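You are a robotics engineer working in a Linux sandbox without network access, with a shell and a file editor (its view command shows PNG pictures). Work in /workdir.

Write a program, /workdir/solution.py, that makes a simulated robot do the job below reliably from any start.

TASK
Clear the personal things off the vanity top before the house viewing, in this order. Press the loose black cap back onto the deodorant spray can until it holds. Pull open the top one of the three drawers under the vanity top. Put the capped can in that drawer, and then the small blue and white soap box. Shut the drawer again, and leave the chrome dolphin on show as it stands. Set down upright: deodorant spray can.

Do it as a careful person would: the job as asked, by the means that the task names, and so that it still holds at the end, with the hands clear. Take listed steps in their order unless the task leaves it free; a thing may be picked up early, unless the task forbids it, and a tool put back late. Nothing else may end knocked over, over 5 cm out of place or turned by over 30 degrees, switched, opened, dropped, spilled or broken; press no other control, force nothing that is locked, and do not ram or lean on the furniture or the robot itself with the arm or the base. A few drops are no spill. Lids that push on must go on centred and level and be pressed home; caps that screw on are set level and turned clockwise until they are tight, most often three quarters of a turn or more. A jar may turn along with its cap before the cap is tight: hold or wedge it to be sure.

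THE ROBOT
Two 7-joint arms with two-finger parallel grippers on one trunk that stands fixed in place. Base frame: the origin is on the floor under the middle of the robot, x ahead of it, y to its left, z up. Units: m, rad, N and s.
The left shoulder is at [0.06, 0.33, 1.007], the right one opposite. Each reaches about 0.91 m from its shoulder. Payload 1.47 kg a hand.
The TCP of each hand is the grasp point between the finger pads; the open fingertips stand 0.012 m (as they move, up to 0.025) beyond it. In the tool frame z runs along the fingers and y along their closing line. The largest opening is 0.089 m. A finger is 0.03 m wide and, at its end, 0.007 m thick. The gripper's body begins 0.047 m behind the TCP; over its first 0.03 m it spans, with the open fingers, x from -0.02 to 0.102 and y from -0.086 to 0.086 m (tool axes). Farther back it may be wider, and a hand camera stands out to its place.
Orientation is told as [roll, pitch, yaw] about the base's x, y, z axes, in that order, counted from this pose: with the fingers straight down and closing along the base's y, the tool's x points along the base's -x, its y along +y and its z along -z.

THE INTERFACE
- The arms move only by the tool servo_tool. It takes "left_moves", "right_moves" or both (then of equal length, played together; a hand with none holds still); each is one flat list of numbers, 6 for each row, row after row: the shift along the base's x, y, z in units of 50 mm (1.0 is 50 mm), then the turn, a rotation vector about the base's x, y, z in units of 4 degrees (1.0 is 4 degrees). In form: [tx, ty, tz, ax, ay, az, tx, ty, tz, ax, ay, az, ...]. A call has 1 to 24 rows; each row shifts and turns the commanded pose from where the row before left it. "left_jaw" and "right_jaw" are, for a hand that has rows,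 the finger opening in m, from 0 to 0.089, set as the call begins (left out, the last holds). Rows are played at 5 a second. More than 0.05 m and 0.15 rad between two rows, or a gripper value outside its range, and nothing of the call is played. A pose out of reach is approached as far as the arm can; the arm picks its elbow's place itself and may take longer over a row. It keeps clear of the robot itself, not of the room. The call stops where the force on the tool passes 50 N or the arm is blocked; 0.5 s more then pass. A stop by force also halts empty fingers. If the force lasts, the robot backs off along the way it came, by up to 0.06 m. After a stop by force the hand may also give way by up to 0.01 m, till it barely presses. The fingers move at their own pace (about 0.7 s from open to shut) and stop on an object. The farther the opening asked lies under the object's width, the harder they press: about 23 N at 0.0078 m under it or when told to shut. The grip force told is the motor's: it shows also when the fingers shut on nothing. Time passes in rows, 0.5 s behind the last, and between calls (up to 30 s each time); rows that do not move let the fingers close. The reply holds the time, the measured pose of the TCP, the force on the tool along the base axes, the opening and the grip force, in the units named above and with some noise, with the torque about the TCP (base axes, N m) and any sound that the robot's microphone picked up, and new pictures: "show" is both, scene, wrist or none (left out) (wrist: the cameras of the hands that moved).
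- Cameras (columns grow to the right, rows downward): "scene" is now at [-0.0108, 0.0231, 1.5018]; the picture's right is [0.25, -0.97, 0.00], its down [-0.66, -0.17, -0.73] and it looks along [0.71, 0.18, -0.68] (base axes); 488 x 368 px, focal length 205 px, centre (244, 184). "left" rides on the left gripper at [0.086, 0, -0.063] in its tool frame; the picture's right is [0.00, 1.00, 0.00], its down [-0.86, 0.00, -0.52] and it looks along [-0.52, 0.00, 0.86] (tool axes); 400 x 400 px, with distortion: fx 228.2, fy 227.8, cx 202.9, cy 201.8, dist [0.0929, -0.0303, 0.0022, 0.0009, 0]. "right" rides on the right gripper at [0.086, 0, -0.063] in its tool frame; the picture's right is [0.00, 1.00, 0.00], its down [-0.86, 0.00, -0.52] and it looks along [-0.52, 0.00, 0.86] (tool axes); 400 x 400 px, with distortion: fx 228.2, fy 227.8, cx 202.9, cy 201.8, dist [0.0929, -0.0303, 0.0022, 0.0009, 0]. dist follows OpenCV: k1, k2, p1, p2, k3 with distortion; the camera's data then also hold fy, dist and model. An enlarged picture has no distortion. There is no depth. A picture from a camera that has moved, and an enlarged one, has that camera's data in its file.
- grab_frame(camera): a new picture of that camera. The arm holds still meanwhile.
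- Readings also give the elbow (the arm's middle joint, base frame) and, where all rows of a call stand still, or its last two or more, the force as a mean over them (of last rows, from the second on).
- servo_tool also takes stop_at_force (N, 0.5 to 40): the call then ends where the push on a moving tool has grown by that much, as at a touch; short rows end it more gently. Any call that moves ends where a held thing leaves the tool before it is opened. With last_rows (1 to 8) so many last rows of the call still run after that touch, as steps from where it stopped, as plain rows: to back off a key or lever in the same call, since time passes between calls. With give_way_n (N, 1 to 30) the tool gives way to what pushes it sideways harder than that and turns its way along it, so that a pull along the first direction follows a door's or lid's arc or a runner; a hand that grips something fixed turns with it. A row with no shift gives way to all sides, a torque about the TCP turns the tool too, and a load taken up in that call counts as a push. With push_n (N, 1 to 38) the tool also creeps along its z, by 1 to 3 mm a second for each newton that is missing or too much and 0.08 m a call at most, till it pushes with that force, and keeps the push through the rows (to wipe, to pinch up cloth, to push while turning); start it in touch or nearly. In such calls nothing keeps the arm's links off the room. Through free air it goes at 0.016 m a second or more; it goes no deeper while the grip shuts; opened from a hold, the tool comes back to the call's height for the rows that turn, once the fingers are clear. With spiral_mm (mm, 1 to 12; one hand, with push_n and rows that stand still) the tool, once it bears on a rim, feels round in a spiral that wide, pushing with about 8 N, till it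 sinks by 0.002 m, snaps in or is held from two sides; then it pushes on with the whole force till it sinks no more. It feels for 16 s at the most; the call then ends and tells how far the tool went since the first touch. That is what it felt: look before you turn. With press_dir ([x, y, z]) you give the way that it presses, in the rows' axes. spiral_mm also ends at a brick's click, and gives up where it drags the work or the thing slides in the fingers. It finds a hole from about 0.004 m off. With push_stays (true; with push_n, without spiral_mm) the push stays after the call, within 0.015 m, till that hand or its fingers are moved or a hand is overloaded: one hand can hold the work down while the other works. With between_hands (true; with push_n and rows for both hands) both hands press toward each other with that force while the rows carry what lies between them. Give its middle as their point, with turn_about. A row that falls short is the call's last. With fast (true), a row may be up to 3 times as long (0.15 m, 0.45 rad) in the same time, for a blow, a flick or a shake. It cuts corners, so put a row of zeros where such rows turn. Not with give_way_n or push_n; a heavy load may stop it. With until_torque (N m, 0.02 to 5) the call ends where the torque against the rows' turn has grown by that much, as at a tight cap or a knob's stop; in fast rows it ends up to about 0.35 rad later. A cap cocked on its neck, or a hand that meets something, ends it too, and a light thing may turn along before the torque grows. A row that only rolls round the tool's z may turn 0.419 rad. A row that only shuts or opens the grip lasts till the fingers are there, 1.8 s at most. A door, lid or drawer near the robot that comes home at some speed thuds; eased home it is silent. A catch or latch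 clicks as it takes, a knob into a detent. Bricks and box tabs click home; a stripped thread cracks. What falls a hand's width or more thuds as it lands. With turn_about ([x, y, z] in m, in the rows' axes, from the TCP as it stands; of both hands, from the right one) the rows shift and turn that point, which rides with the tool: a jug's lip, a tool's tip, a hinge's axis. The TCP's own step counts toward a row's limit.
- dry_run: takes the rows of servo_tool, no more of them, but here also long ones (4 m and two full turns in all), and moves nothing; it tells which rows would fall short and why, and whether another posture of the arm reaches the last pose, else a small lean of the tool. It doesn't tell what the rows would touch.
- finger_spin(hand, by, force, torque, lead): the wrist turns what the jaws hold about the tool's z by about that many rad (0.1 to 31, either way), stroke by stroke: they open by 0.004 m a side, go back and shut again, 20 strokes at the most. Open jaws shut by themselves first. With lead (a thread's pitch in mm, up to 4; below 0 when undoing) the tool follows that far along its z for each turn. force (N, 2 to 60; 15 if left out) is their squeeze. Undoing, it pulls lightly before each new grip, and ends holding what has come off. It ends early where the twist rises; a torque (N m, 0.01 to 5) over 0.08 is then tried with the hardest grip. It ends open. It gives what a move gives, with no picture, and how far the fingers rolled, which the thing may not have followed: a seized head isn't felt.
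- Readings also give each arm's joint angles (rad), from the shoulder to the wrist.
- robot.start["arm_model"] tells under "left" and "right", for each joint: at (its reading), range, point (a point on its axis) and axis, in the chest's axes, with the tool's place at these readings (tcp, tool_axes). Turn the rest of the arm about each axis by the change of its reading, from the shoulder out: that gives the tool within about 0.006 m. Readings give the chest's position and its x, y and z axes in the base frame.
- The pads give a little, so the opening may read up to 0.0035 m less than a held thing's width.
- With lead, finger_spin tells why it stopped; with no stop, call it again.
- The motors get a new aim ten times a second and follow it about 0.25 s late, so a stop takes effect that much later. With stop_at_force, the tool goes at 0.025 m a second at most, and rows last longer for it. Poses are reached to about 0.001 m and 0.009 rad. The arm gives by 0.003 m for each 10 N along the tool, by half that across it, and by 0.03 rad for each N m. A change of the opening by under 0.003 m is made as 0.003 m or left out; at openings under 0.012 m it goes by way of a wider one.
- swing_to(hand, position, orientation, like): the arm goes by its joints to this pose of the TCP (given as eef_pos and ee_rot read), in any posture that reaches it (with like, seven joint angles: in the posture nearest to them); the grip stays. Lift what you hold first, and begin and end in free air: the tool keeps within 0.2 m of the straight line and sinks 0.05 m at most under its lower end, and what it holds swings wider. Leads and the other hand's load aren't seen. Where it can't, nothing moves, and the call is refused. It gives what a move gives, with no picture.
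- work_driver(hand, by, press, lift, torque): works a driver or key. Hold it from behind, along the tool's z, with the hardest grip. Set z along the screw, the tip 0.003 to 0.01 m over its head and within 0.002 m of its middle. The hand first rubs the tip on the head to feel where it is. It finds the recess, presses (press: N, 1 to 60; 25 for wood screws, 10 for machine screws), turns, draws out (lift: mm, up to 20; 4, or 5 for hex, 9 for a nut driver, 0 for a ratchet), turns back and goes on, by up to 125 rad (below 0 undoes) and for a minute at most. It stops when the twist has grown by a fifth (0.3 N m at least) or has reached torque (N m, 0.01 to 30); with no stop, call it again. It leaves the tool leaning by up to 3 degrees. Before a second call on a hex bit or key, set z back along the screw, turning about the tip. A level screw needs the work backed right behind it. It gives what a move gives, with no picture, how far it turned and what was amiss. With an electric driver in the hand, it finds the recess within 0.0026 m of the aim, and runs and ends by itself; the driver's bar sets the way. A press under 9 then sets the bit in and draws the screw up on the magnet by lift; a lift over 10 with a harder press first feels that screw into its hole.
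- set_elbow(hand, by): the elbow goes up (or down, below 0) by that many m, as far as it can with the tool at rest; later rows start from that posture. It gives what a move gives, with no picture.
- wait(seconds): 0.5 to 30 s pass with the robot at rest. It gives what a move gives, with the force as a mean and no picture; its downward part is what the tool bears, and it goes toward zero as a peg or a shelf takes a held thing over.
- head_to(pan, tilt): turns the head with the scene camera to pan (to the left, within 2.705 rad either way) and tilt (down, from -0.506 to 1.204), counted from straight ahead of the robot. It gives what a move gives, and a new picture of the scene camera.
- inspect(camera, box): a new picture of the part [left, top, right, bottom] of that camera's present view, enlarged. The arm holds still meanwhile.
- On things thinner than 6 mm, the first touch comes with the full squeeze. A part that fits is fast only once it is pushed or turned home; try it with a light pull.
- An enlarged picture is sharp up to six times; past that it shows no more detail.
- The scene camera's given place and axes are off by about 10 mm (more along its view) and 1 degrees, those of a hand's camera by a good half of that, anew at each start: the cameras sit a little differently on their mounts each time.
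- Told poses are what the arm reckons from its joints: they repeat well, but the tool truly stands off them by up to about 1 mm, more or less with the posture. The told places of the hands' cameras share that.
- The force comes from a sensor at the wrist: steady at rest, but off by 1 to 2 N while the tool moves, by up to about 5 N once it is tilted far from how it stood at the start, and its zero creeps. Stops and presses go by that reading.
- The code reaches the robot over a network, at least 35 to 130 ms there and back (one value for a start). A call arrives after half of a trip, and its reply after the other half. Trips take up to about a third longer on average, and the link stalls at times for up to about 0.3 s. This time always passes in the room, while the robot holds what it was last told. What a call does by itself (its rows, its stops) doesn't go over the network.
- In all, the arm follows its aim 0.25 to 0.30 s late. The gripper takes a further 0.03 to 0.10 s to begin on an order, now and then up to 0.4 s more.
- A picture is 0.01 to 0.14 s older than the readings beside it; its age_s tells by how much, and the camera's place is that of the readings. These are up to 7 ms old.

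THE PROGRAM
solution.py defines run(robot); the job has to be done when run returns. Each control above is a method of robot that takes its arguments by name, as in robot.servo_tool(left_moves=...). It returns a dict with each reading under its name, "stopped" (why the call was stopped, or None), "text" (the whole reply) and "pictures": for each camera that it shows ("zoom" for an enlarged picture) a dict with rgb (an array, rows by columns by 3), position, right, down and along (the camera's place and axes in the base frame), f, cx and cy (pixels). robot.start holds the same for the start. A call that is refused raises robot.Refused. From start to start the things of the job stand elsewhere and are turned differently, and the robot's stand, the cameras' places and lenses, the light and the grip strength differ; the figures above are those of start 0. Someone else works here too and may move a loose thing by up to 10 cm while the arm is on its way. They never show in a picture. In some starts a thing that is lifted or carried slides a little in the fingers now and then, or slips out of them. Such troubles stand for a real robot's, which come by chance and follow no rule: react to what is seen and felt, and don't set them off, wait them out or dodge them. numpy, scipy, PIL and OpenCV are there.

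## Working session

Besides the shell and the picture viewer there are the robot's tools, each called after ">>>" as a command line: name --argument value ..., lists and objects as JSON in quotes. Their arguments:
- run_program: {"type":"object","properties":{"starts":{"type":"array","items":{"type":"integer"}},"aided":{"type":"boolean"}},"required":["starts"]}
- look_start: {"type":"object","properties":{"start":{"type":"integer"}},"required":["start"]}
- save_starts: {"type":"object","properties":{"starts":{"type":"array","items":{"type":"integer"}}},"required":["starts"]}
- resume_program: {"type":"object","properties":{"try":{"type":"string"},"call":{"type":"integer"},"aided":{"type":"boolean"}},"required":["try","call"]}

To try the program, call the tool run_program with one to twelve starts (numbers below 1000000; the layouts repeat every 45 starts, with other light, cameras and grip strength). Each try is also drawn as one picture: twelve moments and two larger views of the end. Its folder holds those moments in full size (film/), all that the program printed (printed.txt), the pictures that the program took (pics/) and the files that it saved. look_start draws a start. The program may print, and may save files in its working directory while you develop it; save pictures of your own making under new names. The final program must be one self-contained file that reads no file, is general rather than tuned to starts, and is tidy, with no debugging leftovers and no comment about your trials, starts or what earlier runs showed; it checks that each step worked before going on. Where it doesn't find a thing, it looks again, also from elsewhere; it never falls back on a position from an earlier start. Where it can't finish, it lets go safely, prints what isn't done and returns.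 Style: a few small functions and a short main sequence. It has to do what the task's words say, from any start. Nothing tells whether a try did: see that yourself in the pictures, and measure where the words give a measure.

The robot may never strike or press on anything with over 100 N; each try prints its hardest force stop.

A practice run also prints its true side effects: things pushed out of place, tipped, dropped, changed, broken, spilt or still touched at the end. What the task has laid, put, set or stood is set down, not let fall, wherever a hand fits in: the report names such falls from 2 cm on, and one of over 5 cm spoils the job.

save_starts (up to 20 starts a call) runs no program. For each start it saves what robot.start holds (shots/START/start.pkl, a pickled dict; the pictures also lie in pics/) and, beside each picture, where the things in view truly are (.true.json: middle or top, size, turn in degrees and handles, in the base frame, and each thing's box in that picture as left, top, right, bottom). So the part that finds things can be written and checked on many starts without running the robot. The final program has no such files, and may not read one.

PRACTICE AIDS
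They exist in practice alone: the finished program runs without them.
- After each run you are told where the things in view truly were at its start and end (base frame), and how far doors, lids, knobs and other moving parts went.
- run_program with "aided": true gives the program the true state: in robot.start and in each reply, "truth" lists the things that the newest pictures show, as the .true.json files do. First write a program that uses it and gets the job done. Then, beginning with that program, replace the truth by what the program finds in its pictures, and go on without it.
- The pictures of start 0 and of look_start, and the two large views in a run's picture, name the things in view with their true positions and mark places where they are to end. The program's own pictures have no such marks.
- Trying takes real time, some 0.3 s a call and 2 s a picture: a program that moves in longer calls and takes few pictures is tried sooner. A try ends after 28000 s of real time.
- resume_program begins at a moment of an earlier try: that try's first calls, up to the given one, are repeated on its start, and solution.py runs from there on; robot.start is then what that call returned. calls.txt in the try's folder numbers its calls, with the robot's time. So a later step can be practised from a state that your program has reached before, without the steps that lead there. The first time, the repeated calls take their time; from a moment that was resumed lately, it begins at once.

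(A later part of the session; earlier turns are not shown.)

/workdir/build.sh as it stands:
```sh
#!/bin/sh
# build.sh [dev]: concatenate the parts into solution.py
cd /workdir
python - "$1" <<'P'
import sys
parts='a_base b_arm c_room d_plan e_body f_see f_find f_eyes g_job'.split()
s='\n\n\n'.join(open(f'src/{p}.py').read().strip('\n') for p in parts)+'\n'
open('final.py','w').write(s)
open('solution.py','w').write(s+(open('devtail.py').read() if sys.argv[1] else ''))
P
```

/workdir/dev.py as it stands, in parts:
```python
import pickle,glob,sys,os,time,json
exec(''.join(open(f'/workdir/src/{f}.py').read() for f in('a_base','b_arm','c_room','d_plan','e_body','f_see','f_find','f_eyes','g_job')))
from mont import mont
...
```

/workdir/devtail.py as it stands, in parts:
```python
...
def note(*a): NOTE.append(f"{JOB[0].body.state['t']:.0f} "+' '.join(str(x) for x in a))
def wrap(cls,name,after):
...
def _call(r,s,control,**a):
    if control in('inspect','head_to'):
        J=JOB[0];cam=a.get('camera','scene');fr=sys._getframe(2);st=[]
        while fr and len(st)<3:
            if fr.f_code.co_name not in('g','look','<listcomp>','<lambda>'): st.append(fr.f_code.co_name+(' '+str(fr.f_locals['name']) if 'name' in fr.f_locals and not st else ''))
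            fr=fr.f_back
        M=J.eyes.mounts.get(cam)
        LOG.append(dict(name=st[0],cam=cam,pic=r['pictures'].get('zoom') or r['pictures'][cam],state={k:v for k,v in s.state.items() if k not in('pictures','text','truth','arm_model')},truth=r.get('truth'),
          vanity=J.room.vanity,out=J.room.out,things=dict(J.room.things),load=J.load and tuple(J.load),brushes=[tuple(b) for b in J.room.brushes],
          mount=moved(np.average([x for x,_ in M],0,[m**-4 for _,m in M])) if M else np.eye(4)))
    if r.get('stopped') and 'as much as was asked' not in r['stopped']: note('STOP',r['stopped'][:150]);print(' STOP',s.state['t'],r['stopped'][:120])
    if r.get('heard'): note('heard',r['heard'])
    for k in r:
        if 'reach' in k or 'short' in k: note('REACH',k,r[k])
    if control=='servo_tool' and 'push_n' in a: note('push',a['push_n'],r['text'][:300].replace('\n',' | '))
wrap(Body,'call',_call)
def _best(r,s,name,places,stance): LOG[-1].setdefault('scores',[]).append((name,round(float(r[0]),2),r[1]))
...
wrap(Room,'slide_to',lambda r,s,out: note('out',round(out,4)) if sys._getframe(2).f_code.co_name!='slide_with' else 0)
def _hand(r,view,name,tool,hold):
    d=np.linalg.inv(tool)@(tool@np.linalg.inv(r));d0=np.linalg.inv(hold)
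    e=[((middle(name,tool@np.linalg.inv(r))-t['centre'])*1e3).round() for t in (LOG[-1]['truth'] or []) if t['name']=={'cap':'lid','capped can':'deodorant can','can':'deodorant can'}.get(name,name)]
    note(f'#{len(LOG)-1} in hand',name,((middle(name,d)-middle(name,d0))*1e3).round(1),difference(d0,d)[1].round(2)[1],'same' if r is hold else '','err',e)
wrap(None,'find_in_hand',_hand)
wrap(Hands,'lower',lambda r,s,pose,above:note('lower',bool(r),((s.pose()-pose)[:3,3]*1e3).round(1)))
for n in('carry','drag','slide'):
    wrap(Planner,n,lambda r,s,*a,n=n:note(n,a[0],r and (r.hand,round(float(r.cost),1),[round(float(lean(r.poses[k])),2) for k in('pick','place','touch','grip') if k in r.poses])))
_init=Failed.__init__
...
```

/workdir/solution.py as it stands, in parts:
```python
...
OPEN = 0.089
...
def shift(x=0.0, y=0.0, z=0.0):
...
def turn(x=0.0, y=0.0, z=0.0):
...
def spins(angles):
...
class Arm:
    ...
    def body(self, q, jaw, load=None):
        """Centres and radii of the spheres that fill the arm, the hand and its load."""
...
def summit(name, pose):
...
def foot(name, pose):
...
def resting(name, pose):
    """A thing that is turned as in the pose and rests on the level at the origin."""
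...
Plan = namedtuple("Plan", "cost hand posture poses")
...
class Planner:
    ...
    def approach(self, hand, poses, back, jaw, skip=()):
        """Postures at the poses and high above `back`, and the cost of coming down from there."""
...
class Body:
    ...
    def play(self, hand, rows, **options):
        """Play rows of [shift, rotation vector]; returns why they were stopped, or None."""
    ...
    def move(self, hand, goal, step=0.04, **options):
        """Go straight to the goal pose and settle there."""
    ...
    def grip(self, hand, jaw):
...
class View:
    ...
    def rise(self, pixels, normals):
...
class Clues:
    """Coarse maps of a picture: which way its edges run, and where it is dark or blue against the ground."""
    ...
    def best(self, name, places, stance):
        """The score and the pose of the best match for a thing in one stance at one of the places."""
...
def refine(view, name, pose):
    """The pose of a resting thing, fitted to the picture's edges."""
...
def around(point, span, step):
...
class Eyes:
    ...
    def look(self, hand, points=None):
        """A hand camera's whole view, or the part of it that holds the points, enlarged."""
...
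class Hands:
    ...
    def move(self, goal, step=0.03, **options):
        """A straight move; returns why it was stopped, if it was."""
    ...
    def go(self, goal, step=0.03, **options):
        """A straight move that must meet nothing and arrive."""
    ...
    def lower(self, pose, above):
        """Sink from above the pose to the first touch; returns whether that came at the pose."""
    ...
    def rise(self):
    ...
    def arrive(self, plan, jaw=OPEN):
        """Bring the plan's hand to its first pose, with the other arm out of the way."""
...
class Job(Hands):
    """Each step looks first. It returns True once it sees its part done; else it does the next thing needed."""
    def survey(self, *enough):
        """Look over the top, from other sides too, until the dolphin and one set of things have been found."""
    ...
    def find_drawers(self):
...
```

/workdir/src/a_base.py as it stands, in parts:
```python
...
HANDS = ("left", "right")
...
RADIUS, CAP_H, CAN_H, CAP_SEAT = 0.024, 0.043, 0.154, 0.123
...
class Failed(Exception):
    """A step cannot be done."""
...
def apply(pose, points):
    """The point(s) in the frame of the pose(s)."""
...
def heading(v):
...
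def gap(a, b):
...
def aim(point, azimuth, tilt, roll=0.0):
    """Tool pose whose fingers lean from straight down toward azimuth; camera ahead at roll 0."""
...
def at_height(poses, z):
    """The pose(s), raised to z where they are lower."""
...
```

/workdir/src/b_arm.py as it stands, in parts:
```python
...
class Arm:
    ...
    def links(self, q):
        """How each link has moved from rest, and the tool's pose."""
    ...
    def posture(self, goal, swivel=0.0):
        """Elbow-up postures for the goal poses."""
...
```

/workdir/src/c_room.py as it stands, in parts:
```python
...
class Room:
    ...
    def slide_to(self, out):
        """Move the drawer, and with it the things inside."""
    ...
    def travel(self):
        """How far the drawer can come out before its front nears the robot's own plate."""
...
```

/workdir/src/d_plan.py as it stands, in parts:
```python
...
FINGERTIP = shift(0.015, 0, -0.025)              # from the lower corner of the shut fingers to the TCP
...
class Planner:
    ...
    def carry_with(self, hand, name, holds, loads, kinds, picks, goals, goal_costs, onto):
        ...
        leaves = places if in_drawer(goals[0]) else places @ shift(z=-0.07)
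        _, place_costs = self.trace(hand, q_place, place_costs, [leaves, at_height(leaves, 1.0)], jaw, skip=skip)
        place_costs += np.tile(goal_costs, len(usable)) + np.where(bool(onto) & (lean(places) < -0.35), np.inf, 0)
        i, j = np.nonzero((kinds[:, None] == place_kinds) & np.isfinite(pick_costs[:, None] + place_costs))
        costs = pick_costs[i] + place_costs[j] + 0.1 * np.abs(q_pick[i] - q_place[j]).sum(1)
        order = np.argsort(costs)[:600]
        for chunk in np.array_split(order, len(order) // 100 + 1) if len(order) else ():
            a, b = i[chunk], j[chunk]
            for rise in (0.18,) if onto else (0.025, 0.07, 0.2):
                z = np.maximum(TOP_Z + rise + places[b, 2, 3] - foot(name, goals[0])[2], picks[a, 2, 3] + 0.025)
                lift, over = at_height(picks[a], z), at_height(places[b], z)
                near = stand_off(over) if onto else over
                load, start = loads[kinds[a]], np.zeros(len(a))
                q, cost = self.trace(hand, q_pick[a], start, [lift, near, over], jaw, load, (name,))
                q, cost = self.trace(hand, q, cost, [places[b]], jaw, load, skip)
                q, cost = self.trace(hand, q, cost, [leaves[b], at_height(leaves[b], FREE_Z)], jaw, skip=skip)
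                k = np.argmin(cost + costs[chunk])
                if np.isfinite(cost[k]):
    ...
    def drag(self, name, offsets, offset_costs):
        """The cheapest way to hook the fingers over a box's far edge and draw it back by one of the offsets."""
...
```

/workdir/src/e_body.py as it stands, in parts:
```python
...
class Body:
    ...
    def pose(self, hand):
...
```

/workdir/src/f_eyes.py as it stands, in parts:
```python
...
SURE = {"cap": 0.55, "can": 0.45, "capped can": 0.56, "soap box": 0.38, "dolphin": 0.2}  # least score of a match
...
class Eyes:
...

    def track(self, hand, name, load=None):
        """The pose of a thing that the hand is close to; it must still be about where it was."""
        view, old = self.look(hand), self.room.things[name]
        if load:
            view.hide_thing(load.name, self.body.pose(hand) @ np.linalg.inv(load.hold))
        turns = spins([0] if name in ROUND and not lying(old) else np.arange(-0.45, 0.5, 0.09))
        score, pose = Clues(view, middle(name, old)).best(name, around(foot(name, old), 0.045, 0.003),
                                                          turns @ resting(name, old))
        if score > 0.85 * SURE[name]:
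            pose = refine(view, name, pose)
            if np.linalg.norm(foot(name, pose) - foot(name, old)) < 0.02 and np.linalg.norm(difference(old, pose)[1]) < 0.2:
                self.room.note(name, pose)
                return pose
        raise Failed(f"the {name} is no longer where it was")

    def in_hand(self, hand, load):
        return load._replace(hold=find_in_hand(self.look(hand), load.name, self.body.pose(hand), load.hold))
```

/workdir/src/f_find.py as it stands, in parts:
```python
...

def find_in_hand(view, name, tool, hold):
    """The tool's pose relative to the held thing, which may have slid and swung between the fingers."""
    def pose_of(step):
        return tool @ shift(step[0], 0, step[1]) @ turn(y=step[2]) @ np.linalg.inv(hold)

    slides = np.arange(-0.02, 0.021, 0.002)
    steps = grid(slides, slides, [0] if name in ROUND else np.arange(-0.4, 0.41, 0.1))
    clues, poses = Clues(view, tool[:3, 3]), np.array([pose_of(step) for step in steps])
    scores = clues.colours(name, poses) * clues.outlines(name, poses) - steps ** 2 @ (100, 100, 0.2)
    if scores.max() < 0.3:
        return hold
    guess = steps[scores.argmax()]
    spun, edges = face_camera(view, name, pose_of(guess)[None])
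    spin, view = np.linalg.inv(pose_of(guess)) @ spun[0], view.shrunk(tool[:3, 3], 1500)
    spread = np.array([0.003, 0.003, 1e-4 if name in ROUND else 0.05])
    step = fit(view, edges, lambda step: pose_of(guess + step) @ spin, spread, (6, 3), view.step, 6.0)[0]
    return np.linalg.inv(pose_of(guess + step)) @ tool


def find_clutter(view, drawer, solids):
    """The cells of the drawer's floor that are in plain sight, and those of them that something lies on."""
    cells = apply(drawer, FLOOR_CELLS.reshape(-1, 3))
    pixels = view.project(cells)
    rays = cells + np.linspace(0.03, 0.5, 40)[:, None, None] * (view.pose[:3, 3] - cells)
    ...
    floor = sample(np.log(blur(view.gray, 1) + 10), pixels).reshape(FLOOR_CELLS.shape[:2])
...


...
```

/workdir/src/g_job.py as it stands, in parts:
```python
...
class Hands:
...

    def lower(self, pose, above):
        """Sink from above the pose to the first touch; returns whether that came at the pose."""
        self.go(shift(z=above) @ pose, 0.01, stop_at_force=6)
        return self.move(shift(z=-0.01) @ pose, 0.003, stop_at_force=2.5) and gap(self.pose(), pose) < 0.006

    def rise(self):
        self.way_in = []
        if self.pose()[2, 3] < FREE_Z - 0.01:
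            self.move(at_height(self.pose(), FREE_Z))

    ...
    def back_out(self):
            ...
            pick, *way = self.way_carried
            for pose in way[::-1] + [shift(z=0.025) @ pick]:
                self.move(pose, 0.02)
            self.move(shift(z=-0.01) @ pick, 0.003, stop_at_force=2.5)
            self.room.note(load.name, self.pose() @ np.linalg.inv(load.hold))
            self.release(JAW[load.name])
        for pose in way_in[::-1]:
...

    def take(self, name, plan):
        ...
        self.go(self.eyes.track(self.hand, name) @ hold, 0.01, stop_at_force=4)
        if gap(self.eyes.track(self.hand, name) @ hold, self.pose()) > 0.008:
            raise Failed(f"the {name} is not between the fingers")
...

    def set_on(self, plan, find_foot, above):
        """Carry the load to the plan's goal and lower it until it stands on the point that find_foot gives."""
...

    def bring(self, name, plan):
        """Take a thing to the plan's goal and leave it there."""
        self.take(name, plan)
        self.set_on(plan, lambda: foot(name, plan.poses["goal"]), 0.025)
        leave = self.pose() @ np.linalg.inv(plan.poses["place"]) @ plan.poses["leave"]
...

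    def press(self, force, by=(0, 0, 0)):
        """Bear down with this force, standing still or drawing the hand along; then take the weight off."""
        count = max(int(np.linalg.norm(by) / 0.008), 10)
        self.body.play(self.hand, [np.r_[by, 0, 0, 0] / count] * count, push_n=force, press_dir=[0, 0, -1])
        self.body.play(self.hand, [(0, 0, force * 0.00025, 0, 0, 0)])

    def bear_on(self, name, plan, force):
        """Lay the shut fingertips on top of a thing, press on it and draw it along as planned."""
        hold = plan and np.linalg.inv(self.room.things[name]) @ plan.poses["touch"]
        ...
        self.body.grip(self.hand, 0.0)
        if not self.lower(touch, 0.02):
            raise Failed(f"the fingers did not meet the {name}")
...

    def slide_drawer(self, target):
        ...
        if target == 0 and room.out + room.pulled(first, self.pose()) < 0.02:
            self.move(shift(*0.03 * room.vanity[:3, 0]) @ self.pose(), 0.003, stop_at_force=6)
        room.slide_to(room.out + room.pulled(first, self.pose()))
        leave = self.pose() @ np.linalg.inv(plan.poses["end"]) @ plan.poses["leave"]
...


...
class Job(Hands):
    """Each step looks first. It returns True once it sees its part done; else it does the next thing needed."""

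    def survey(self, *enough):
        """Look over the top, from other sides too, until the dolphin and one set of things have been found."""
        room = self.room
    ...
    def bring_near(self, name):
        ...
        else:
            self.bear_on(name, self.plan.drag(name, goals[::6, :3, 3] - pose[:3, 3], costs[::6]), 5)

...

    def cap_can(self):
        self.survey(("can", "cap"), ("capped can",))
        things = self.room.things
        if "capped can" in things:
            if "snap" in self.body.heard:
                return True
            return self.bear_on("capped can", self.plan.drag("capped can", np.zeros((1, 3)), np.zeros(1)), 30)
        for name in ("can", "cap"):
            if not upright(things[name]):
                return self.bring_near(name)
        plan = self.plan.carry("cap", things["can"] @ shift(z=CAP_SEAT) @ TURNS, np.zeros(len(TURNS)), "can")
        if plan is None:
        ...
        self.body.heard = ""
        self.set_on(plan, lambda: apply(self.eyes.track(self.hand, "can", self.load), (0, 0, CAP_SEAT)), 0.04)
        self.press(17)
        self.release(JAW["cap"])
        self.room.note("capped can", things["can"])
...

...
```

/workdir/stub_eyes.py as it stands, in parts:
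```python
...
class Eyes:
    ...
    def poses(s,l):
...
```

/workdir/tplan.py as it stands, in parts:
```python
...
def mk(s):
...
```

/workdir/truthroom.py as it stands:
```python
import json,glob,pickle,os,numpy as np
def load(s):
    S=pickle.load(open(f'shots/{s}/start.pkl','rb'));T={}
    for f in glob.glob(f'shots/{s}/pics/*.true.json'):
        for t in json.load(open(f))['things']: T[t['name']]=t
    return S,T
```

```bash
cd /workdir && cat > t1.py <<'P'
from tplan import *
for s in (0,2,3,11,22,25,26,27,31,34,35,37,40):
    room,P=mk(s);n='soap box';pose=room.things[n];V=np.linalg.inv(room.vanity)@pose
    del room.things['cap'],room.things['can'];room.slide_to(room.travel())
    d={h:round(np.linalg.norm(pose[:2,3]-P.arms[h].shoulder[:2]),3) for h in HANDS}
    h=min(d,key=d.get);a=heading(pose[:2,3]-P.arms[h].shoulder[:2])
    print(s,V[:2,3].round(3),d,'yaw rel',round(np.degrees(heading(pose[:3,0])-a+np.pi/2)%180-90),'dolphin',(np.linalg.inv(room.vanity)@room.things['dolphin'])[:2,3].round(2) if 'dolphin' in room.things else '')
arm=P.arms['left'];print(arm.limits,arm.shoulder)
for q4 in (2.2,2.4,2.6,2.7,2.8,2.9,3.0):
    q=np.array([[0,1,0,q4,0,0,0.]]);m,t=arm.links(q);w=apply(m[0,4],arm.points[4]);w2=t[0,:3,3]-.247*t[0,:3,2];print(q4,np.linalg.norm(w-arm.shoulder).round(3),np.linalg.norm(w2-arm.shoulder).round(3))
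# max horizontal reach per tilt
for tilt in (.4,.7,.9,1.05,1.2,1.3,1.4):
    r=np.arange(.6,1.1,.005);poses=np.array([aim((.06+x,.33,.885),0,tilt)@FINGERTIP for x in r])
    q,miss=arm.posture(poses);ok=(miss<.001)&(q[:,3]<2.75);print(tilt,r[ok].max().round(3),q[ok][-1].round(2),r[miss<.001].max().round(3))
P
export OMP_NUM_THREADS=1 OPENBLAS_NUM_THREADS=1; python t1.py; cat runs/018_start0/notes.txt | grep -v examine | cut -c1-150 | tail -70
```

```text
0 [0.219 0.076] {'left': np.float64(0.814), 'right': np.float64(0.918)} yaw rel -70 dolphin [ 0.34 -0.38]
2 [0.293 0.01 ] {'left': np.float64(0.855), 'right': np.float64(0.907)} yaw rel 64 dolphin [ 0.24 -0.46]
3 [0.325 0.02 ] {'left': np.float64(0.898), 'right': np.float64(0.92)} yaw rel -72 dolphin [ 0.24 -0.43]
11 [0.24  0.032] {'left': np.float64(0.798), 'right': np.float64(0.871)} yaw rel -72 dolphin [ 0.24 -0.41]
22 [0.354 0.035] {'left': np.float64(0.873), 'right': np.float64(0.907)} yaw rel 69 dolphin 
25 [0.306 0.059] {'left': np.float64(0.868), 'right': np.float64(0.919)} yaw rel -46 dolphin 
26 [0.306 0.113] {'left': np.float64(0.842), 'right': np.float64(0.968)} yaw rel -82 dolphin 
27 [0.259 0.047] {'left': np.float64(0.86), 'right': np.float64(0.938)} yaw rel 80 dolphin 
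31 [0.345 0.111] {'left': np.float64(0.832), 'right': np.float64(0.959)} yaw rel 41 dolphin 
34 [0.112 0.107] {'left': np.float64(0.703), 'right': np.float64(0.846)} yaw rel -85 dolphin 
35 [0.24 0.02] {'left': np.float64(0.819), 'right': np.float64(0.843)} yaw rel -65 dolphin 
37 [ 0.226 -0.009] {'left': np.float64(0.845), 'right': np.float64(0.884)} yaw rel 54 dolphin 
40 [0.216 0.082] {'left': np.float64(0.823), 'right': np.float64(0.894)} yaw rel 72 dolphin 
[[-3.05433  3.05433]
 [-2.02458  2.05949]
 [-3.05433  3.05433]
 [-0.05236  3.15905]
 [-3.05433  3.05433]
 [-1.65806  3.10669]
 [-3.05433  3.05433]] [0.060232 0.330076 1.0069  ]
2.2 0.405 0.472
2.4 0.353 0.422
2.6 0.298 0.369
2.7 0.269 0.341
2.8 0.24 0.312
2.9 0.211 0.283
3.0 0.181 0.254
0.4 0.8 [-0.    1.13 -0.    0.58  0.    1.03  0.  ] 0.8
0.7 0.87 [-0.    1.32 -0.    0.4   0.    0.72  0.  ] 0.87
0.9 0.9 [-0.    1.39 -0.    0.41 -0.    0.44  0.  ] 0.9
1.05 0.91 [-0.    1.33 -0.    0.62 -0.    0.14  0.  ] 0.91
1.2 0.92 [-0.    1.52 -0.    0.4  -0.    0.02  0.  ] 0.92
1.3 0.915 [-0.    1.45 -0.    0.6  -0.   -0.21  0.  ] 0.915
1.4 0.91 [-0.    1.5  -0.    0.59 -0.   -0.35  0.  ] 0.91
306 carry soap box None
306 drag soap box ('left', 3.1, [0.8])
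336 #37 track soap box -> soap box [0.219 0.075 0.85 ] 1.0 0.82 err [-2. -2.] tilt 0
346 lower True [ 0.4 -0.5 -0.8]
350 push 5 t: 350.5 | left_eef_pos: [0.6942, 0.2385, 0.8776] | left_ee_rot: [-0.007, 0.805, 2.871] | left_force: [1.4, -0.9, 3.0] | left_torque: [-0.0
381 carry soap box None
381 carry soap box None
381 drag soap box ('left', 3.1, [0.8])
413 #44 track soap box -> soap box [0.19  0.093 0.85 ] 1.0 0.8 err [-2. -1.] tilt 0
422 lower True [ 0.6 -0.  -0.6]
426 push 5 t: 426.3 | left_eef_pos: [0.6933, 0.2398, 0.8777] | left_ee_rot: [-0.005, 0.807, 2.875] | left_force: [1.4, -0.3, 3.1] | left_torque: [-0.0
456 carry soap box None
456 carry soap box None
456 drag soap box ('left', 3.1, [0.8])
486 #51 track soap box -> soap box [0.189 0.093 0.85 ] 1.0 0.81 err [-2. -1.] tilt 0
495 lower True [-0.4 -0.  -0.9]
499 push 5 t: 499.1 | left_eef_pos: [0.6932, 0.2393, 0.8776] | left_ee_rot: [-0.001, 0.81, 2.871] | left_force: [0.8, -1.3, 3.3] | left_torque: [-0.04
528 carry soap box None
528 carry soap box None
528 drag soap box ('left', 3.1, [0.8])
558 #58 track soap box -> soap box [0.188 0.093 0.85 ] 1.0 0.81 err [-1. -1.] tilt 0
568 lower True [-0.1 -0.6 -0.7]
572 push 5 t: 571.7 | left_eef_pos: [0.6935, 0.2393, 0.8776] | left_ee_rot: [-0.002, 0.803, 2.876] | left_force: [1.2, -0.4, 3.0] | left_torque: [-0.0
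602 carry soap box None
602 carry soap box None
602 drag soap box ('left', 3.1, [0.8])
633 #65 track soap box -> soap box [0.186 0.093 0.85 ] 1.0 0.81 err [-2. -1.] tilt 0
642 lower True [-0.  -0.4 -0.7]
646 push 5 t: 645.8 | left_eef_pos: [0.6936, 0.2394, 0.8775] | left_ee_rot: [-0.004, 0.803, 2.875] | left_force: [0.2, 0.7, 2.3] | left_torque: [0.0, 
675 carry soap box None
675 carry soap box None
675 drag soap box ('left', 3.1, [0.8])
706 #72 track soap box -> soap box [0.183 0.092 0.85 ] 1.0 0.8 err [-2. -2.] tilt 0
715 lower True [ 0.3 -0.1 -0.8]
719 push 5 t: 719.0 | left_eef_pos: [0.6918, 0.2407, 0.8829] | left_ee_rot: [0.002, 0.801, 2.875] | left_force: [0.0, 0.2, 0.5] | left_torque: [-0.02,
747 carry soap box None
747 carry soap box None
747 drag soap box ('left', 3.1, [0.8])
775 #79 track soap box -> soap box [0.179 0.092 0.85 ] 1.0 0.81 err [-2. -2.] tilt 0
785 lower True [-0.5 -0.1 -0.9]
789 push 5 t: 788.6 | left_eef_pos: [0.6926, 0.241, 0.8793] | left_ee_rot: [0.0, 0.799, 2.869] | left_force: [0.1, 0.5, 0.3] | left_torque: [-0.05, 0.
817 carry soap box None
817 carry soap box None
817 drag soap box ('left', 3.1, [0.8])
848 #86 track soap box -> soap box [0.178 0.092 0.85 ] 1.0 0.8 err [-2. -2.] tilt 0
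857 lower True [ 0.6  0.  -0.7]
861 push 5 t: 861.0 | left_eef_pos: [0.6928, 0.2417, 0.8803] | left_ee_rot: [0.007, 0.803, 2.876] | left_force: [0.1, 0.4, 0.2] | left_torque: [-0.03,
890 carry soap box None
890 carry soap box None
890 drag soap box ('left', 3.1, [0.8])
920 #93 track soap box -> soap box [0.175 0.093 0.85 ] 1.0 0.81 err [-2. -1.] tilt 0
929 lower True [ 0.2  0.4 -0.7]
933 push 5 t: 933.4 | left_eef_pos: [0.6924, 0.2397, 0.8801] | left_ee_rot: [0.0, 0.801, 2.869] | left_force: [0.0, 0.2, 0.5] | left_torque: [-0.04, 0
962 carry soap box None
962 carry soap box None
962 drag soap box ('right', 3.1, [1.0])
983 #100 track soap box -> soap box [0.175 0.094 0.85 ] 1.0 0.77 err [-0.  0.] tilt 0
992 lower True [ 0.7 -0.  -0.2]
996 push 5 t: 995.6 | left_eef_pos: [-0.0772, 0.7337, 1.1483] | left_ee_rot: [0.06, 0.037, -0.231] | left_force: [0.3, 0.5, 0.1] | left_torque: [-0.09
1040 carry soap box ('left', 1.5, [0.5, 0.5])
1070 #107 track soap box -> soap box [0.073 0.173 0.85 ] 1.0 0.8 err [-0. -2.] tilt 0
1074 #108 track soap box -> soap box [0.073 0.174 0.85 ] 1.0 0.79 err [-0. -2.] tilt 0
1077 #109 track soap box -> soap box [0.073 0.174 0.85 ] 1.0 0.81 err [ 0. -1.] tilt 0
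1083 #110 in hand soap box [-1.  -0.   3.6] 0.0  err [array([-1., -1., -3.])]
1100 lower True [-0.2 -0.3 -2.9]
1101 #110 in_hand -> soap box [-0.112  0.075  0.596] 1.0 0 err [ 0. -2.] tilt 1
1114 slide 0.0 ('right', 0.4, [-0.75])
1158 heard thud
1158 out 0.0002
1174 out -0.001
```

```bash
cd /workdir && cat > exp_tail.py <<'P'

def _run(robot):
    J=Job(robot);J.find_drawers();J.survey(("soap box",));n="soap box";room=J.room
    first=True
    for jaw,roll,tilt,force in ((0,0,.8,5),(0,0,1.0,5),(0,0,1.2,5),(0,0,1.2,10),(.06,.15,1.2,5),(.06,.3,1.2,5),(.06,.3,1.0,5),(.06,.15,1.0,5),(.06,.3,.8,5),(.06,-.3,1.0,5),(.03,0,1.0,5),(.03,0,1.2,5),(0,0,1.0,2.5),(0,0,1.1,5)):
        pose=room.things[n];top=summit(n,pose);a=heading(top[:2]-J.body.arms['left'].shoulder[:2]);way=turn(z=a)[:3,0]
        R=aim(top,a,tilt,roll);s=np.sign(R[2,1]) if roll else 0
        touch=R@shift(.015,-s*jaw/2,-.012-.013*np.sqrt(1-(jaw/OPEN)**2));back=shift(z=.03)@touch@shift(z=-.04)
        if first:
            q,high,c=J.plan.approach('left',touch[None],back[None],jaw,(n,));print(c)
            J.arrive(Plan(0,'left',high[0],dict(back=back)));first=False
        J.go(back);J.body.grip('left',jaw)
        ok=J.lower(touch,.02);z=(J.pose()-touch)[2,3]
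        J.body.play('left',np.zeros((8,6)),push_n=force,press_dir=[0,0,-1]);f0=np.array(J.body.state['left_force']);p0=J.pose()
        J.body.play('left',[np.r_[-.005*way,0,0,0]]*5,push_n=force,press_dir=[0,0,-1]);f=np.array(J.body.state['left_force']);p1=J.pose()
        J.move(shift(z=.02)@J.pose());J.go(back);J.body.grip('left',OPEN)
        v=J.eyes.look('left');sc,p=Clues(v,top).best(n,around(foot(n,pose),.045,.003),spins(np.arange(-.45,.5,.09))@resting(n,pose));p=refine(v,n,p);room.note(n,p)
        print(jaw,roll,tilt,force,'touch',ok,round(z*1e3,1),'F',round(f@way,1),round(f[2],1),'hand',round((p0-p1)[:3,3]@way*1e3),'soap',round((pose-p)[:3,3]@way*1e3),round(sc,2))
    J.rise()
P
./build.sh dev && sed -i "s/for k in('pick','place','touch','grip')/for k in('pick','place','touch','hook','grip')/" devtail.py && cat exp_tail.py >> solution.py
```

```text
(no output)
```

>>> run_program --starts '[0,11]' --aided true

```text
start 0: the program ran to its end; ended at 308 s after 171 calls; force stops 0; side effects: soap box tipped; soap box on the floor; soap box was dropped, not set down; soap box was let fall 83 cm into its place; picture: runs/019_start0/film.png
truly, at the start (base frame, m): deodorant can middle [0.84, -0.035, 0.927], turned 92.0 degrees; vanity top drawer middle [0.793, 0.06, 0.638], slid to 0.0 (shut 0.0, open 0.293); soap box middle [0.851, 0.136, 0.867], turned 96.0 degrees
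truly, at the end (base frame, m): deodorant can middle [0.84, -0.035, 0.927], turned 92.0 degrees; vanity top drawer middle [0.793, 0.06, 0.638], slid to 0.0 (shut 0.0, open 0.293); soap box middle [0.547, 0.196, 0.017], turned 80.0 degrees
truly, parts that move: vanity top drawer slides from 0 (shut) to 293 (open) mm: 0 at the start, 0 to 0 on the way, 0 at the end; side basin cold tap turns from 0 (shut) to 90 (open) degrees: 0 at the start, 0 to 0 on the way, 0 at the end
[0.00240756]
0 0 0.8 5 touch True -0.8 F 1.0 4.8 hand 25 soap 24 0.77
0 0 1.0 5 touch True -0.6 F 1.5 4.2 hand 24 soap 23 0.79
0 0 1.2 5 touch True -0.4 F 0.8 4.3 hand 24 soap 23 0.75
0 0 1.2 10 touch True -0.4 F 4.8 9.1 hand 22 soap 20 0.73
0.06 0.15 1.2 5 touch True -0.8 F 2.0 4.7 hand 23 soap 20 0.82
0.06 0.3 1.2 5 touch True -1.0 F 1.9 4.6 hand 23 soap 22 0.75
0.06 0.3 1.0 5 touch True -1.0 F 1.5 4.7 hand 23 soap 22 0.84
0.06 0.15 1.0 5 touch True -0.8 F 1.7 4.2 hand 23 soap 22 0.8
0.06 0.3 0.8 5 touch True -0.9 F 1.9 4.5 hand 23 soap 21 0.73
0.06 -0.3 1.0 5 touch True -1.1 F 0.3 6.0 hand 24 soap 16 0.63
0.03 0 1.0 5 touch True -0.1 F -1.0 2.6 hand 25 soap 51 0.06
0.03 0 1.2 5 touch None -9.9 F 0.0 0.5 hand 25 soap 23 0.01
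0 0 1.0 2.5 touch None -9.5 F -0.1 0.4 hand 25 soap 28 0.01
0 0 1.1 5 touch None -8.5 F -0.1 0.3 hand 25 soap 37 0.01
 t 307.9 pics 22 real 189

start 11: the program ran to its end; ended at 303 s after 172 calls; force stops 0; side effects: soap box tipped; soap box on the floor; soap box was dropped, not set down; soap box was let fall 85 cm into its place; picture: runs/019_start11/film.png
truly, at the start (base frame, m): deodorant can middle [0.741, -0.25, 0.927], turned -6.0 degrees; vanity top drawer middle [0.743, 0.06, 0.638], slid to 0.0 (shut 0.0, open 0.293); soap box middle [0.822, 0.092, 0.867], turned -89.0 degrees; window basin hot tap middle [0.355, -0.878, 0.919], turned to 0.0 degrees (shut 0.0, open 90.0)
truly, at the end (base frame, m): deodorant can middle [0.741, -0.25, 0.927], turned -6.0 degrees; vanity top drawer middle [0.743, 0.06, 0.638], slid to 0.0 (shut 0.0, open 0.293); soap box middle [0.48, 0.161, 0.017], turned -93.0 degrees; window basin cold tap middle [0.155, -0.878, 0.919], turned to 0.0 degrees (shut 0.0, open 90.0)
truly, parts that move: vanity top drawer slides from 0 (shut) to 293 (open) mm: 0 at the start, 0 to 0 on the way, 0 at the end; window basin hot tap turns from 0 (shut) to 90 (open) degrees: 0 at the start, 0 to 0 on the way, 0 at the end; side basin cold tap turns from 0 (shut) to 90 (open) degrees: 0 at the start, 0 to 0 on the way, 0 at the end; window basin cold tap turns from 0 (shut) to 90 (open) degrees: 0 at the start, 0 to 0 on the way, 0 at the end
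[0.00217534]
0 0 0.8 5 touch True -2.3 F 1.2 3.7 hand 24 soap 27 0.85
0 0 1.0 5 touch True -2.4 F 1.5 4.4 hand 23 soap 22 0.82
0 0 1.2 5 touch True -2.1 F 1.1 4.9 hand 24 soap 24 0.84
0 0 1.2 10 touch True -2.0 F 1.2 9.3 hand 24 soap 23 0.83
0.06 0.15 1.2 5 touch True -2.1 F 1.3 4.1 hand 24 soap 24 0.81
0.06 0.3 1.2 5 touch True -1.9 F 1.4 5.0 hand 24 soap 23 0.83
0.06 0.3 1.0 5 touch True -2.3 F 1.4 4.8 hand 24 soap 23 0.82
0.06 0.15 1.0 5 touch True -2.2 F 1.6 5.1 hand 24 soap 23 0.8
0.06 0.3 0.8 5 touch True -2.5 F 1.7 4.3 hand 24 soap 22 0.85
0.06 -0.3 1.0 5 touch True -2.5 F 2.0 5.5 hand 23 soap 22 0.79
0.03 0 1.0 5 touch True -1.3 F 0.8 6.1 hand 24 soap 27 0.06
0.03 0 1.2 5 touch None -10.0 F -0.3 0.7 hand 25 soap 33 0.02
0 0 1.0 2.5 touch None -10.6 F -0.2 0.5 hand 25 soap 18 0.04
0 0 1.1 5 touch None -10.5 F -0.0 0.5 hand 25 soap 38 0.03
 t 302.6 pics 22 real 183
```

```bash
cd /workdir && cp src_old2/d_plan.py src/d_plan.py && sed -i "s/'hook'/'touch'/g" tplan.py tsoap.py && cat > ed.py <<'P'
def sub(f,a,b):
    f='/workdir/src/'+f+'.py';s=open(f).read(); assert s.count(a)==1,(f,a,s.count(a)); open(f,'w').write(s.replace(a,b))
def between(f,a,b,new):
    f='/workdir/src/'+f+'.py';s=open(f).read(); i=s.index(a); j=s.index(b,i) if b else len(s); open(f,'w').write(s[:i]+new+s[j:])
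P
python - <<'P'
from ed import *
between('f_find','def find_in_hand','def find_clutter','')
between('f_eyes','\n    def in_hand',None,'')
sub('f_eyes','def track(self, hand, name, load=None):','def track(self, hand, name, load=None, doubt=0.15):')
sub('f_eyes','if score > 0.85 * SURE[name]:','if score > (1 - doubt) * SURE[name]:')
between('g_job','    def lower(','    def rise(','''    def lower(self, pose, above):
        """Sink from above the pose to the first touch; returns how far over the pose that came."""
        self.go(shift(z=above) @ pose, 0.01, stop_at_force=6)
        touched = self.move(shift(z=-0.01) @ pose, 0.003, stop_at_force=2.5)
        if touched and self.pose()[2, 3] > pose[2, 3] + 0.006:
            touched = self.move(shift(z=-0.01) @ pose, 0.003, stop_at_force=4)
        return self.pose()[2, 3] - pose[2, 3] if touched else np.inf

''')
sub('g_job','''            for pose in way[::-1] + [shift(z=0.025) @ pick]:
                self.move(pose, 0.02)
            self.move(shift(z=-0.01) @ pick, 0.003, stop_at_force=2.5)
            self.room.note(load.name, self.pose() @ np.linalg.inv(load.hold))
''','''            for pose in way[::-1] + [shift(z=0.03) @ pick]:
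                self.move(pose, 0.02, stop_at_force=10)
            self.move(shift(z=-0.01) @ pick, 0.003, stop_at_force=4)
            self.room.note(load.name, pick @ np.linalg.inv(load.hold))
''')
sub('g_job','if gap(self.eyes.track(self.hand, name) @ hold, self.pose()) > 0.008:','if gap(self.eyes.track(self.hand, name, doubt=0.5) @ hold, self.pose()) > 0.008:')
between('g_job','    def set_on(','    def bring(','''    def set_on(self, plan, find_foot, above, slacks):
        """Carry the load over the point that find_foot gives and lower it until it stands there.

        A load that has slid down in the fingers touches early: each try allows one of the slacks for that.
        """
        name, hold = self.load
        for slack in slacks:
            self.go(plan.poses["near"], 0.025)
            place = shift(*find_foot() - foot(name, plan.poses["place"] @ np.linalg.inv(hold))) @ plan.poses["place"]
            over = at_height(place, max(plan.poses["over"][2, 3], place[2, 3] + above))
            self.go(over, 0.02)
            if self.lower(place, above) < slack:
                return
            self.go(over, 0.02)
        raise Failed(f"the {name} did not come down where it should")

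''')
sub('g_job','foot(name, plan.poses["goal"]), 0.025)','foot(name, plan.poses["goal"]), 0.035, [0.032])')
between('g_job','    def press(','    def bear_on(','''    def press(self, force, by=(0, 0, 0)):
        """Bear down with this force, draw the hand along if asked to, and take the weight off again."""
        count = int(1 + np.linalg.norm(by) / 0.005)
        rows = [np.zeros(6)] * 9 + [np.r_[by, 0, 0, 0] / count] * count
        self.body.play(self.hand, rows, push_n=force, press_dir=[0, 0, -1])
        self.body.play(self.hand, [(0, 0, force * 0.00025, 0, 0, 0)])

''')
sub('g_job','if not self.lower(touch, 0.02):','if self.lower(touch, 0.02) > 0.008:')
sub('g_job','self.pose(), 0.003, stop_at_force=6)\n        room.slide_to','self.pose(), 0.0015, stop_at_force=6)\n        room.slide_to')
sub('g_job','costs[::6]), 5)','costs[::6]), 7)')
between('g_job','    def cap_can(','        for name in ("can", "cap"):','''    def cap_can(self):
        self.survey(("can", "cap"), ("capped can",))
        things = self.room.things
        if "capped can" in things and self.pressed_home:
            return True
        self.pressed_home = False
        if "capped can" in things:
            self.bear_on("capped can", self.plan.drag("capped can", np.zeros((1, 3)), np.zeros(1)), 30)
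            self.pressed_home = True
            return False
''')
sub('g_job','''(0, 0, CAP_SEAT)), 0.04)
        self.press(17)
''','''(0, 0, CAP_SEAT)), 0.05,
                    [0.006, 0.022])
        self.press(17)
        self.pressed_home = "snap" in self.body.heard
''')
sub('g_job','''next thing needed."""
''','''next thing needed."""

    pressed_home = False
''')
sub('d_plan','(0.025, 0.07, 0.2)','(0.035, 0.08, 0.2)')
sub('d_plan','picks[a, 2, 3] + 0.025)','picks[a, 2, 3] + 0.035)')
s=open('/workdir/devtail.py').read();i=s.index('def _hand(');j=s.index("wrap(Hands,'lower'")
s=s[:i]+s[j:];s=s.replace("note('lower',bool(r),","note('lower',round(r,4),").replace("r['text'][:300].replace('\\n',' | ')","[np.round(r[h+'_force'],1) for h in HANDS if h+'_moves' in a]")
open('/workdir/devtail.py','w').write(s)
P
./build.sh dev; export OMP_NUM_THREADS=1 OPENBLAS_NUM_THREADS=1; (python tplan.py $(seq 0 2 44) > p0.txt & python tplan.py $(seq 1 2 44) > p1.txt; wait); sort -n p0.txt p1.txt
```

```text
 0 vr c0.0 t+0.6 | cap r c1.0 t+0.9 | open 0.275 rK0.28 | capp r c2.2 t+0.7 [ 0.12 -0.11] | soap NONE (drag l c3.2 t+0.8) | soap l c2.1 t+0.5 [0.18 0.05] | shut rK0.00 7s
 1 vr c0.0 t+0.6 | cap NONE (move l c4.1 t+0.5) | cap r c1.5 t+1.1 | open 0.275 rK0.28 | capp l c1.9 t+0.2 [ 0.14 -0.11] | soap l c2.2 t+0.7 [0.16 0.11] | shut rK0.00 12s
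 2 vr c0.0 t+0.6 | cap r c1.1 t+0.7 | open 0.275 lK0.24 lR0.28 | capp r c1.9 t+0.5 [ 0.14 -0.11] | soap NONE (drag l c2.2 t+1.0) | soap l c1.3 t-0.0 [0.2  0.07] | shut lR0.12 rK0.00 14s
 3 vr c0.0 t+0.6 | cap r c0.8 t+0.2 | open 0.275 lK0.24 lR0.28 | capp r c1.9 t+0.5 [ 0.14 -0.11] | soap NONE (drag l c2.2 t+1.1) | soap r c1.3 t-0.0 [0.16 0.07] | shut lR0.12 rK0.00 15s
 4 vr c0.0 t+0.6 | cap l c0.9 t+0.7 | open 0.275 rK0.18 lR0.28 | capp l c2.1 t+0.5 [ 0.14 -0.11] | soap l c1.3 t-0.0 [0.16 0.08] | shut lR0.12 rK0.00 12s
 5 vr c0.0 t+0.6 | cap r c1.2 t-0.3 | open 0.275 rK0.18 lR0.28 | capp l c1.9 t+0.5 [ 0.14 -0.1 ] | soap l c1.5 t+0.2 [0.16 0.07] | shut lR0.12 rK0.00 17s
 6 vr c0.0 t+0.6 | cap l c0.9 t+0.9 | open 0.275 lK0.24 lR0.28 | capp l c2.1 t+0.7 [ 0.12 -0.11] | soap l c1.7 t+0.5 [0.16 0.07] | shut lR0.12 rK0.00 14s
 7 vr c0.0 t+0.6 | cap l c1.0 t+0.9 | open 0.275 lK0.24 lR0.28 | capp l c2.1 t+0.7 [ 0.14 -0.1 ] | soap r c3.5 t+0.7 [0.2  0.04] | shut lR0.12 rK0.00 10s
 8 vr c0.0 t+0.6 | cap l c1.3 t+1.1 | open 0.275 lK0.28 | capp r c2.5 t+1.1 [ 0.14 -0.11] | soap l c2.0 t+0.5 [0.18 0.08] | shut lK0.00 7s
 9 vr c0.0 t+0.6 | cap r c0.8 t+0.2 | open 0.275 rK0.18 lR0.28 | capp r c1.9 t+0.2 [ 0.14 -0.1 ] | soap l c2.0 t+0.5 [0.18 0.08] | shut lR0.12 rK0.00 17s
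10 vr c0.0 t+0.6 | cap l c0.9 t+0.7 | open 0.275 rK0.18 lR0.28 | capp l c2.1 t+0.7 [ 0.12 -0.1 ] | soap r c1.3 t+0.2 [0.18 0.08] | shut lR0.12 rK0.00 17s
11 vr c0.0 t+0.6 | cap r c0.8 t+0.5 | open 0.275 lK0.24 lR0.28 | capp r c2.0 t+0.5 [ 0.14 -0.1 ] | soap NONE (drag r c2.2 t+1.1) | soap l c1.3 t-0.0 [0.18 0.07] | shut lR0.12 rK0.00 14s
12 vr c0.0 t+0.6 | cap l c0.8 t+0.7 | open 0.275 rK0.18 lR0.28 | capp l c2.1 t+0.5 [ 0.14 -0.11] | soap l c1.6 t+0.5 [0.18 0.08] | shut lR0.12 rK0.00 13s
13 vr c0.0 t+0.6 | cap r c1.1 t+1.1 | open 0.275 lK0.28 | capp l c1.9 t+0.5 [ 0.12 -0.11] | soap l c1.3 t-0.0 [0.16 0.07] | shut lK0.00 13s
14 vr c0.0 t+0.6 | cap r c0.9 t+0.2 | open 0.205 rK0.20 | capp r c4.4 t+0.7 [ 0.14 -0.11] | soap NONE (move r c2.0 t+0.2) | soap NONE | shut lK-0.00 8s
15 vr c0.0 t+0.6 | cap r c0.8 t+0.2 | open 0.275 rK0.18 lR0.28 | capp l c1.9 t+0.2 [ 0.14 -0.1 ] | soap l c2.2 t+0.5 [0.16 0.08] | shut lR0.12 rK0.00 16s
16 vr c0.0 t+0.6 | cap l c0.9 t+0.9 | open 0.275 lK0.24 lR0.28 | capp l c2.3 t+0.9 [ 0.14 -0.11] | soap l c2.4 t+0.7 [0.16 0.1 ] | shut lR0.12 rK0.00 8s
17 vr c0.0 t+0.6 | cap r c0.9 t+0.7 | open 0.275 rK0.18 lR0.28 | capp r c1.9 t+0.5 [ 0.14 -0.11] | soap l c4.1 t+0.7 [0.14 0.04] | shut lR0.12 rK0.00 16s
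18 vr c0.0 t+0.6 | cap r c0.9 t+0.7 | open 0.275 lK0.24 lR0.28 | capp r c2.0 t+0.5 [ 0.14 -0.1 ] | soap l c1.5 t+0.5 [0.18 0.07] | shut lR0.12 rK0.00 10s
19 vr c0.0 t+0.6 | cap r c0.8 t+0.2 | open 0.275 rK0.18 lR0.28 | capp l c1.9 t+0.5 [ 0.14 -0.11] | soap l c1.3 t-0.0 [0.18 0.08] | shut lR0.12 rK0.00 20s
20 vr c0.0 t+0.6 | cap l c1.0 t+0.7 | open 0.275 rK0.18 rR0.28 | capp l c1.9 t+0.5 [ 0.12 -0.1 ] | soap r c1.3 t-0.0 [0.18 0.07] | shut lR0.12 rK0.00 15s
21 vr c0.0 t+0.6 | cap r c0.8 t+0.2 | open 0.275 lK0.24 lR0.28 | capp l c1.9 t+0.2 [ 0.14 -0.1 ] | soap l c3.2 t+0.7 [0.16 0.04] | shut lR0.12 rK0.00 16s
22 vr c0.0 t+0.6 | cap r c1.5 t+1.1 | open 0.275 rK0.18 lR0.28 | capp r c2.5 t+0.9 [ 0.14 -0.1 ] | soap NONE (drag l c1.3 t+1.0) | soap r c1.3 t-0.0 [0.18 0.08] | shut lR0.12 rK0.00 9s
23 vr c0.0 t+0.6 | cap l c0.9 t+0.9 | open 0.275 lK0.24 lR0.28 | capp l c2.1 t+0.7 [ 0.14 -0.11] | soap l c1.8 t+0.5 [0.16 0.08] | shut lR0.12 rK0.00 11s
24 vr c0.0 t+0.6 | cap l c1.3 t+0.9 | open 0.275 rK0.18 lR0.28 | capp r c1.9 t+0.5 [ 0.14 -0.1 ] | soap l c1.5 t+0.5 [0.18 0.08] | shut lR0.12 rK0.00 17s
25 vr c0.0 t+0.6 | cap r c0.8 t+0.2 | open 0.275 lK0.24 lR0.28 | capp l c1.9 t+0.2 [ 0.14 -0.1 ] | soap NONE (drag l c2.2 t+1.0) | soap r c1.3 t-0.0 [0.16 0.07] | shut lR0.12 rK0.00 19s
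26 vr c0.0 t+0.6 | cap r c0.8 t+0.5 | open 0.275 lK0.24 lR0.28 | capp l c1.9 t+0.5 [ 0.14 -0.11] | soap NONE (drag l c2.2 t+1.0) | soap l c1.3 t-0.0 [0.18 0.08] | shut lR0.12 rK0.00 18s
27 vr c0.0 t+0.6 | cap r c0.8 t+0.5 | open 0.275 rK0.28 | capp r c1.9 t+0.5 [ 0.14 -0.11] | soap NONE (drag l c3.2 t+1.1) | soap l c1.4 t+0.5 [0.16 0.08] | shut rK0.00 12s
28 vr c0.1 t+0.5 | cap r c0.9 t+0.2 | open 0.155 lK0.15 | capp r c8.7 t-0.3 [0.1  0.14] | soap NONE (move r c2.0 t+0.5) | soap NONE | shut lK0.00 5s
29 vr c0.0 t+0.6 | cap r c2.7 t+1.1 | open 0.275 lK0.24 lR0.28 | capp r c1.9 t+0.5 [ 0.14 -0.1 ] | soap r c1.4 t+0.2 [0.16 0.07] | shut lR0.12 rK0.00 17s
30 vr c0.0 t+0.6 | cap l c1.0 t+0.9 | open 0.275 lK0.14 rR0.28 | capp r c2.0 t+0.5 [ 0.12 -0.11] | soap r c2.7 t+0.7 [0.2  0.04] | shut rR0.12 rK-0.00 14s
31 vr c0.0 t+0.6 | cap r c0.8 t+0.2 | open 0.275 rK0.18 lR0.28 | capp l c1.9 t+0.5 [ 0.14 -0.11] | soap NONE (move l c2.6 t+0.9) | soap r c1.3 t+0.2 [0.18 0.07] | shut lR0.12 rK0.00 20s
32 vr c0.0 t+0.6 | cap r c1.0 t+0.7 | open 0.275 rK0.18 lR0.28 | capp l c1.9 t+0.2 [ 0.14 -0.1 ] | soap r c1.9 t+0.5 [0.2  0.05] | shut lR0.12 rK0.00 16s
33 vr c0.0 t+0.6 | cap r c0.8 t+0.5 | open 0.275 lK0.24 lR0.28 | capp l c1.9 t+0.2 [ 0.14 -0.11] | soap NONE (move r c3.4 t+0.9) | soap l c1.3 t-0.0 [0.18 0.07] | shut lR0.12 rK0.00 18s
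34 vr c0.0 t+0.6 | cap r c0.8 t+0.5 | open 0.275 rK0.28 | capp r c1.9 t+0.5 [ 0.14 -0.11] | soap NONE (move r c5.7 t+1.1) | soap l c1.4 t+0.5 [0.16 0.07] | shut rK0.00 10s
35 vr c0.0 t+0.6 | cap r c0.8 t+0.5 | open 0.275 lK0.24 lR0.28 | capp l c1.9 t+0.5 [ 0.14 -0.11] | soap NONE (drag l c2.2 t+1.0) | soap r c1.3 t-0.0 [0.16 0.07] | shut lR0.12 rK0.00 18s
36 vr c0.0 t+0.6 | cap r c0.8 t+0.5 | open 0.275 lK0.24 lR0.28 | capp l c2.0 t+0.5 [ 0.14 -0.11] | soap l c1.3 t-0.0 [0.18 0.07] | shut lR0.12 rK0.00 15s
37 vr c0.0 t+0.6 | cap r c0.9 t+0.5 | open 0.275 rK0.28 | capp r c2.0 t+0.5 [ 0.14 -0.11] | soap NONE (move r c4.8 t+1.1) | soap l c1.4 t+0.5 [0.16 0.08] | shut rK0.00 12s
38 vr c0.0 t+0.6 | cap r c1.0 t+0.7 | open 0.275 lK0.24 lR0.28 | capp r c1.9 t+0.5 [ 0.14 -0.1 ] | soap r c2.4 t+0.5 [0.2  0.05] | shut lR0.12 rK0.00 15s
39 vr c0.0 t+0.6 | cap r c0.9 t+0.7 | open 0.275 rK0.18 lR0.28 | capp r c2.0 t+0.5 [ 0.14 -0.11] | soap l c1.6 t+0.2 [0.16 0.07] | shut lR0.12 rK0.00 10s
40 vr c0.0 t+0.6 | cap r c0.8 t+0.5 | open 0.275 rK0.28 | capp r c1.9 t+0.5 [ 0.14 -0.1 ] | soap NONE (drag r c3.2 t+1.0) | soap r c1.4 t+0.2 [0.16 0.07] | shut rK0.00 15s
41 vr c0.0 t+0.6 | cap r c0.8 t+0.5 | open 0.275 lK0.24 lR0.28 | capp l c1.9 t+0.5 [ 0.14 -0.11] | soap l c1.4 t+0.5 [0.18 0.08] | shut lR0.12 rK0.00 16s
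42 vr c0.0 t+0.6 | cap l c0.9 t+0.7 | open 0.275 lK0.28 | capp l c2.2 t+0.5 [ 0.12 -0.1 ] | soap l c1.4 t+0.2 [0.18 0.07] | shut lK0.00 8s
43 vr c0.0 t+0.6 | cap r c0.9 t+0.7 | open 0.275 rK0.28 | capp l c2.0 t+0.5 [ 0.14 -0.1 ] | soap l c1.7 t+0.5 [0.16 0.07] | shut rK0.00 11s
44 vr c0.0 t+0.6 | cap r c0.9 t+0.2 | open 0.255 rK0.26 | capp r c2.7 t+0.7 [ 0.14 -0.1 ] | soap r c1.7 t+0.2 [0.16 0.07] | shut rK0.00 8s
```

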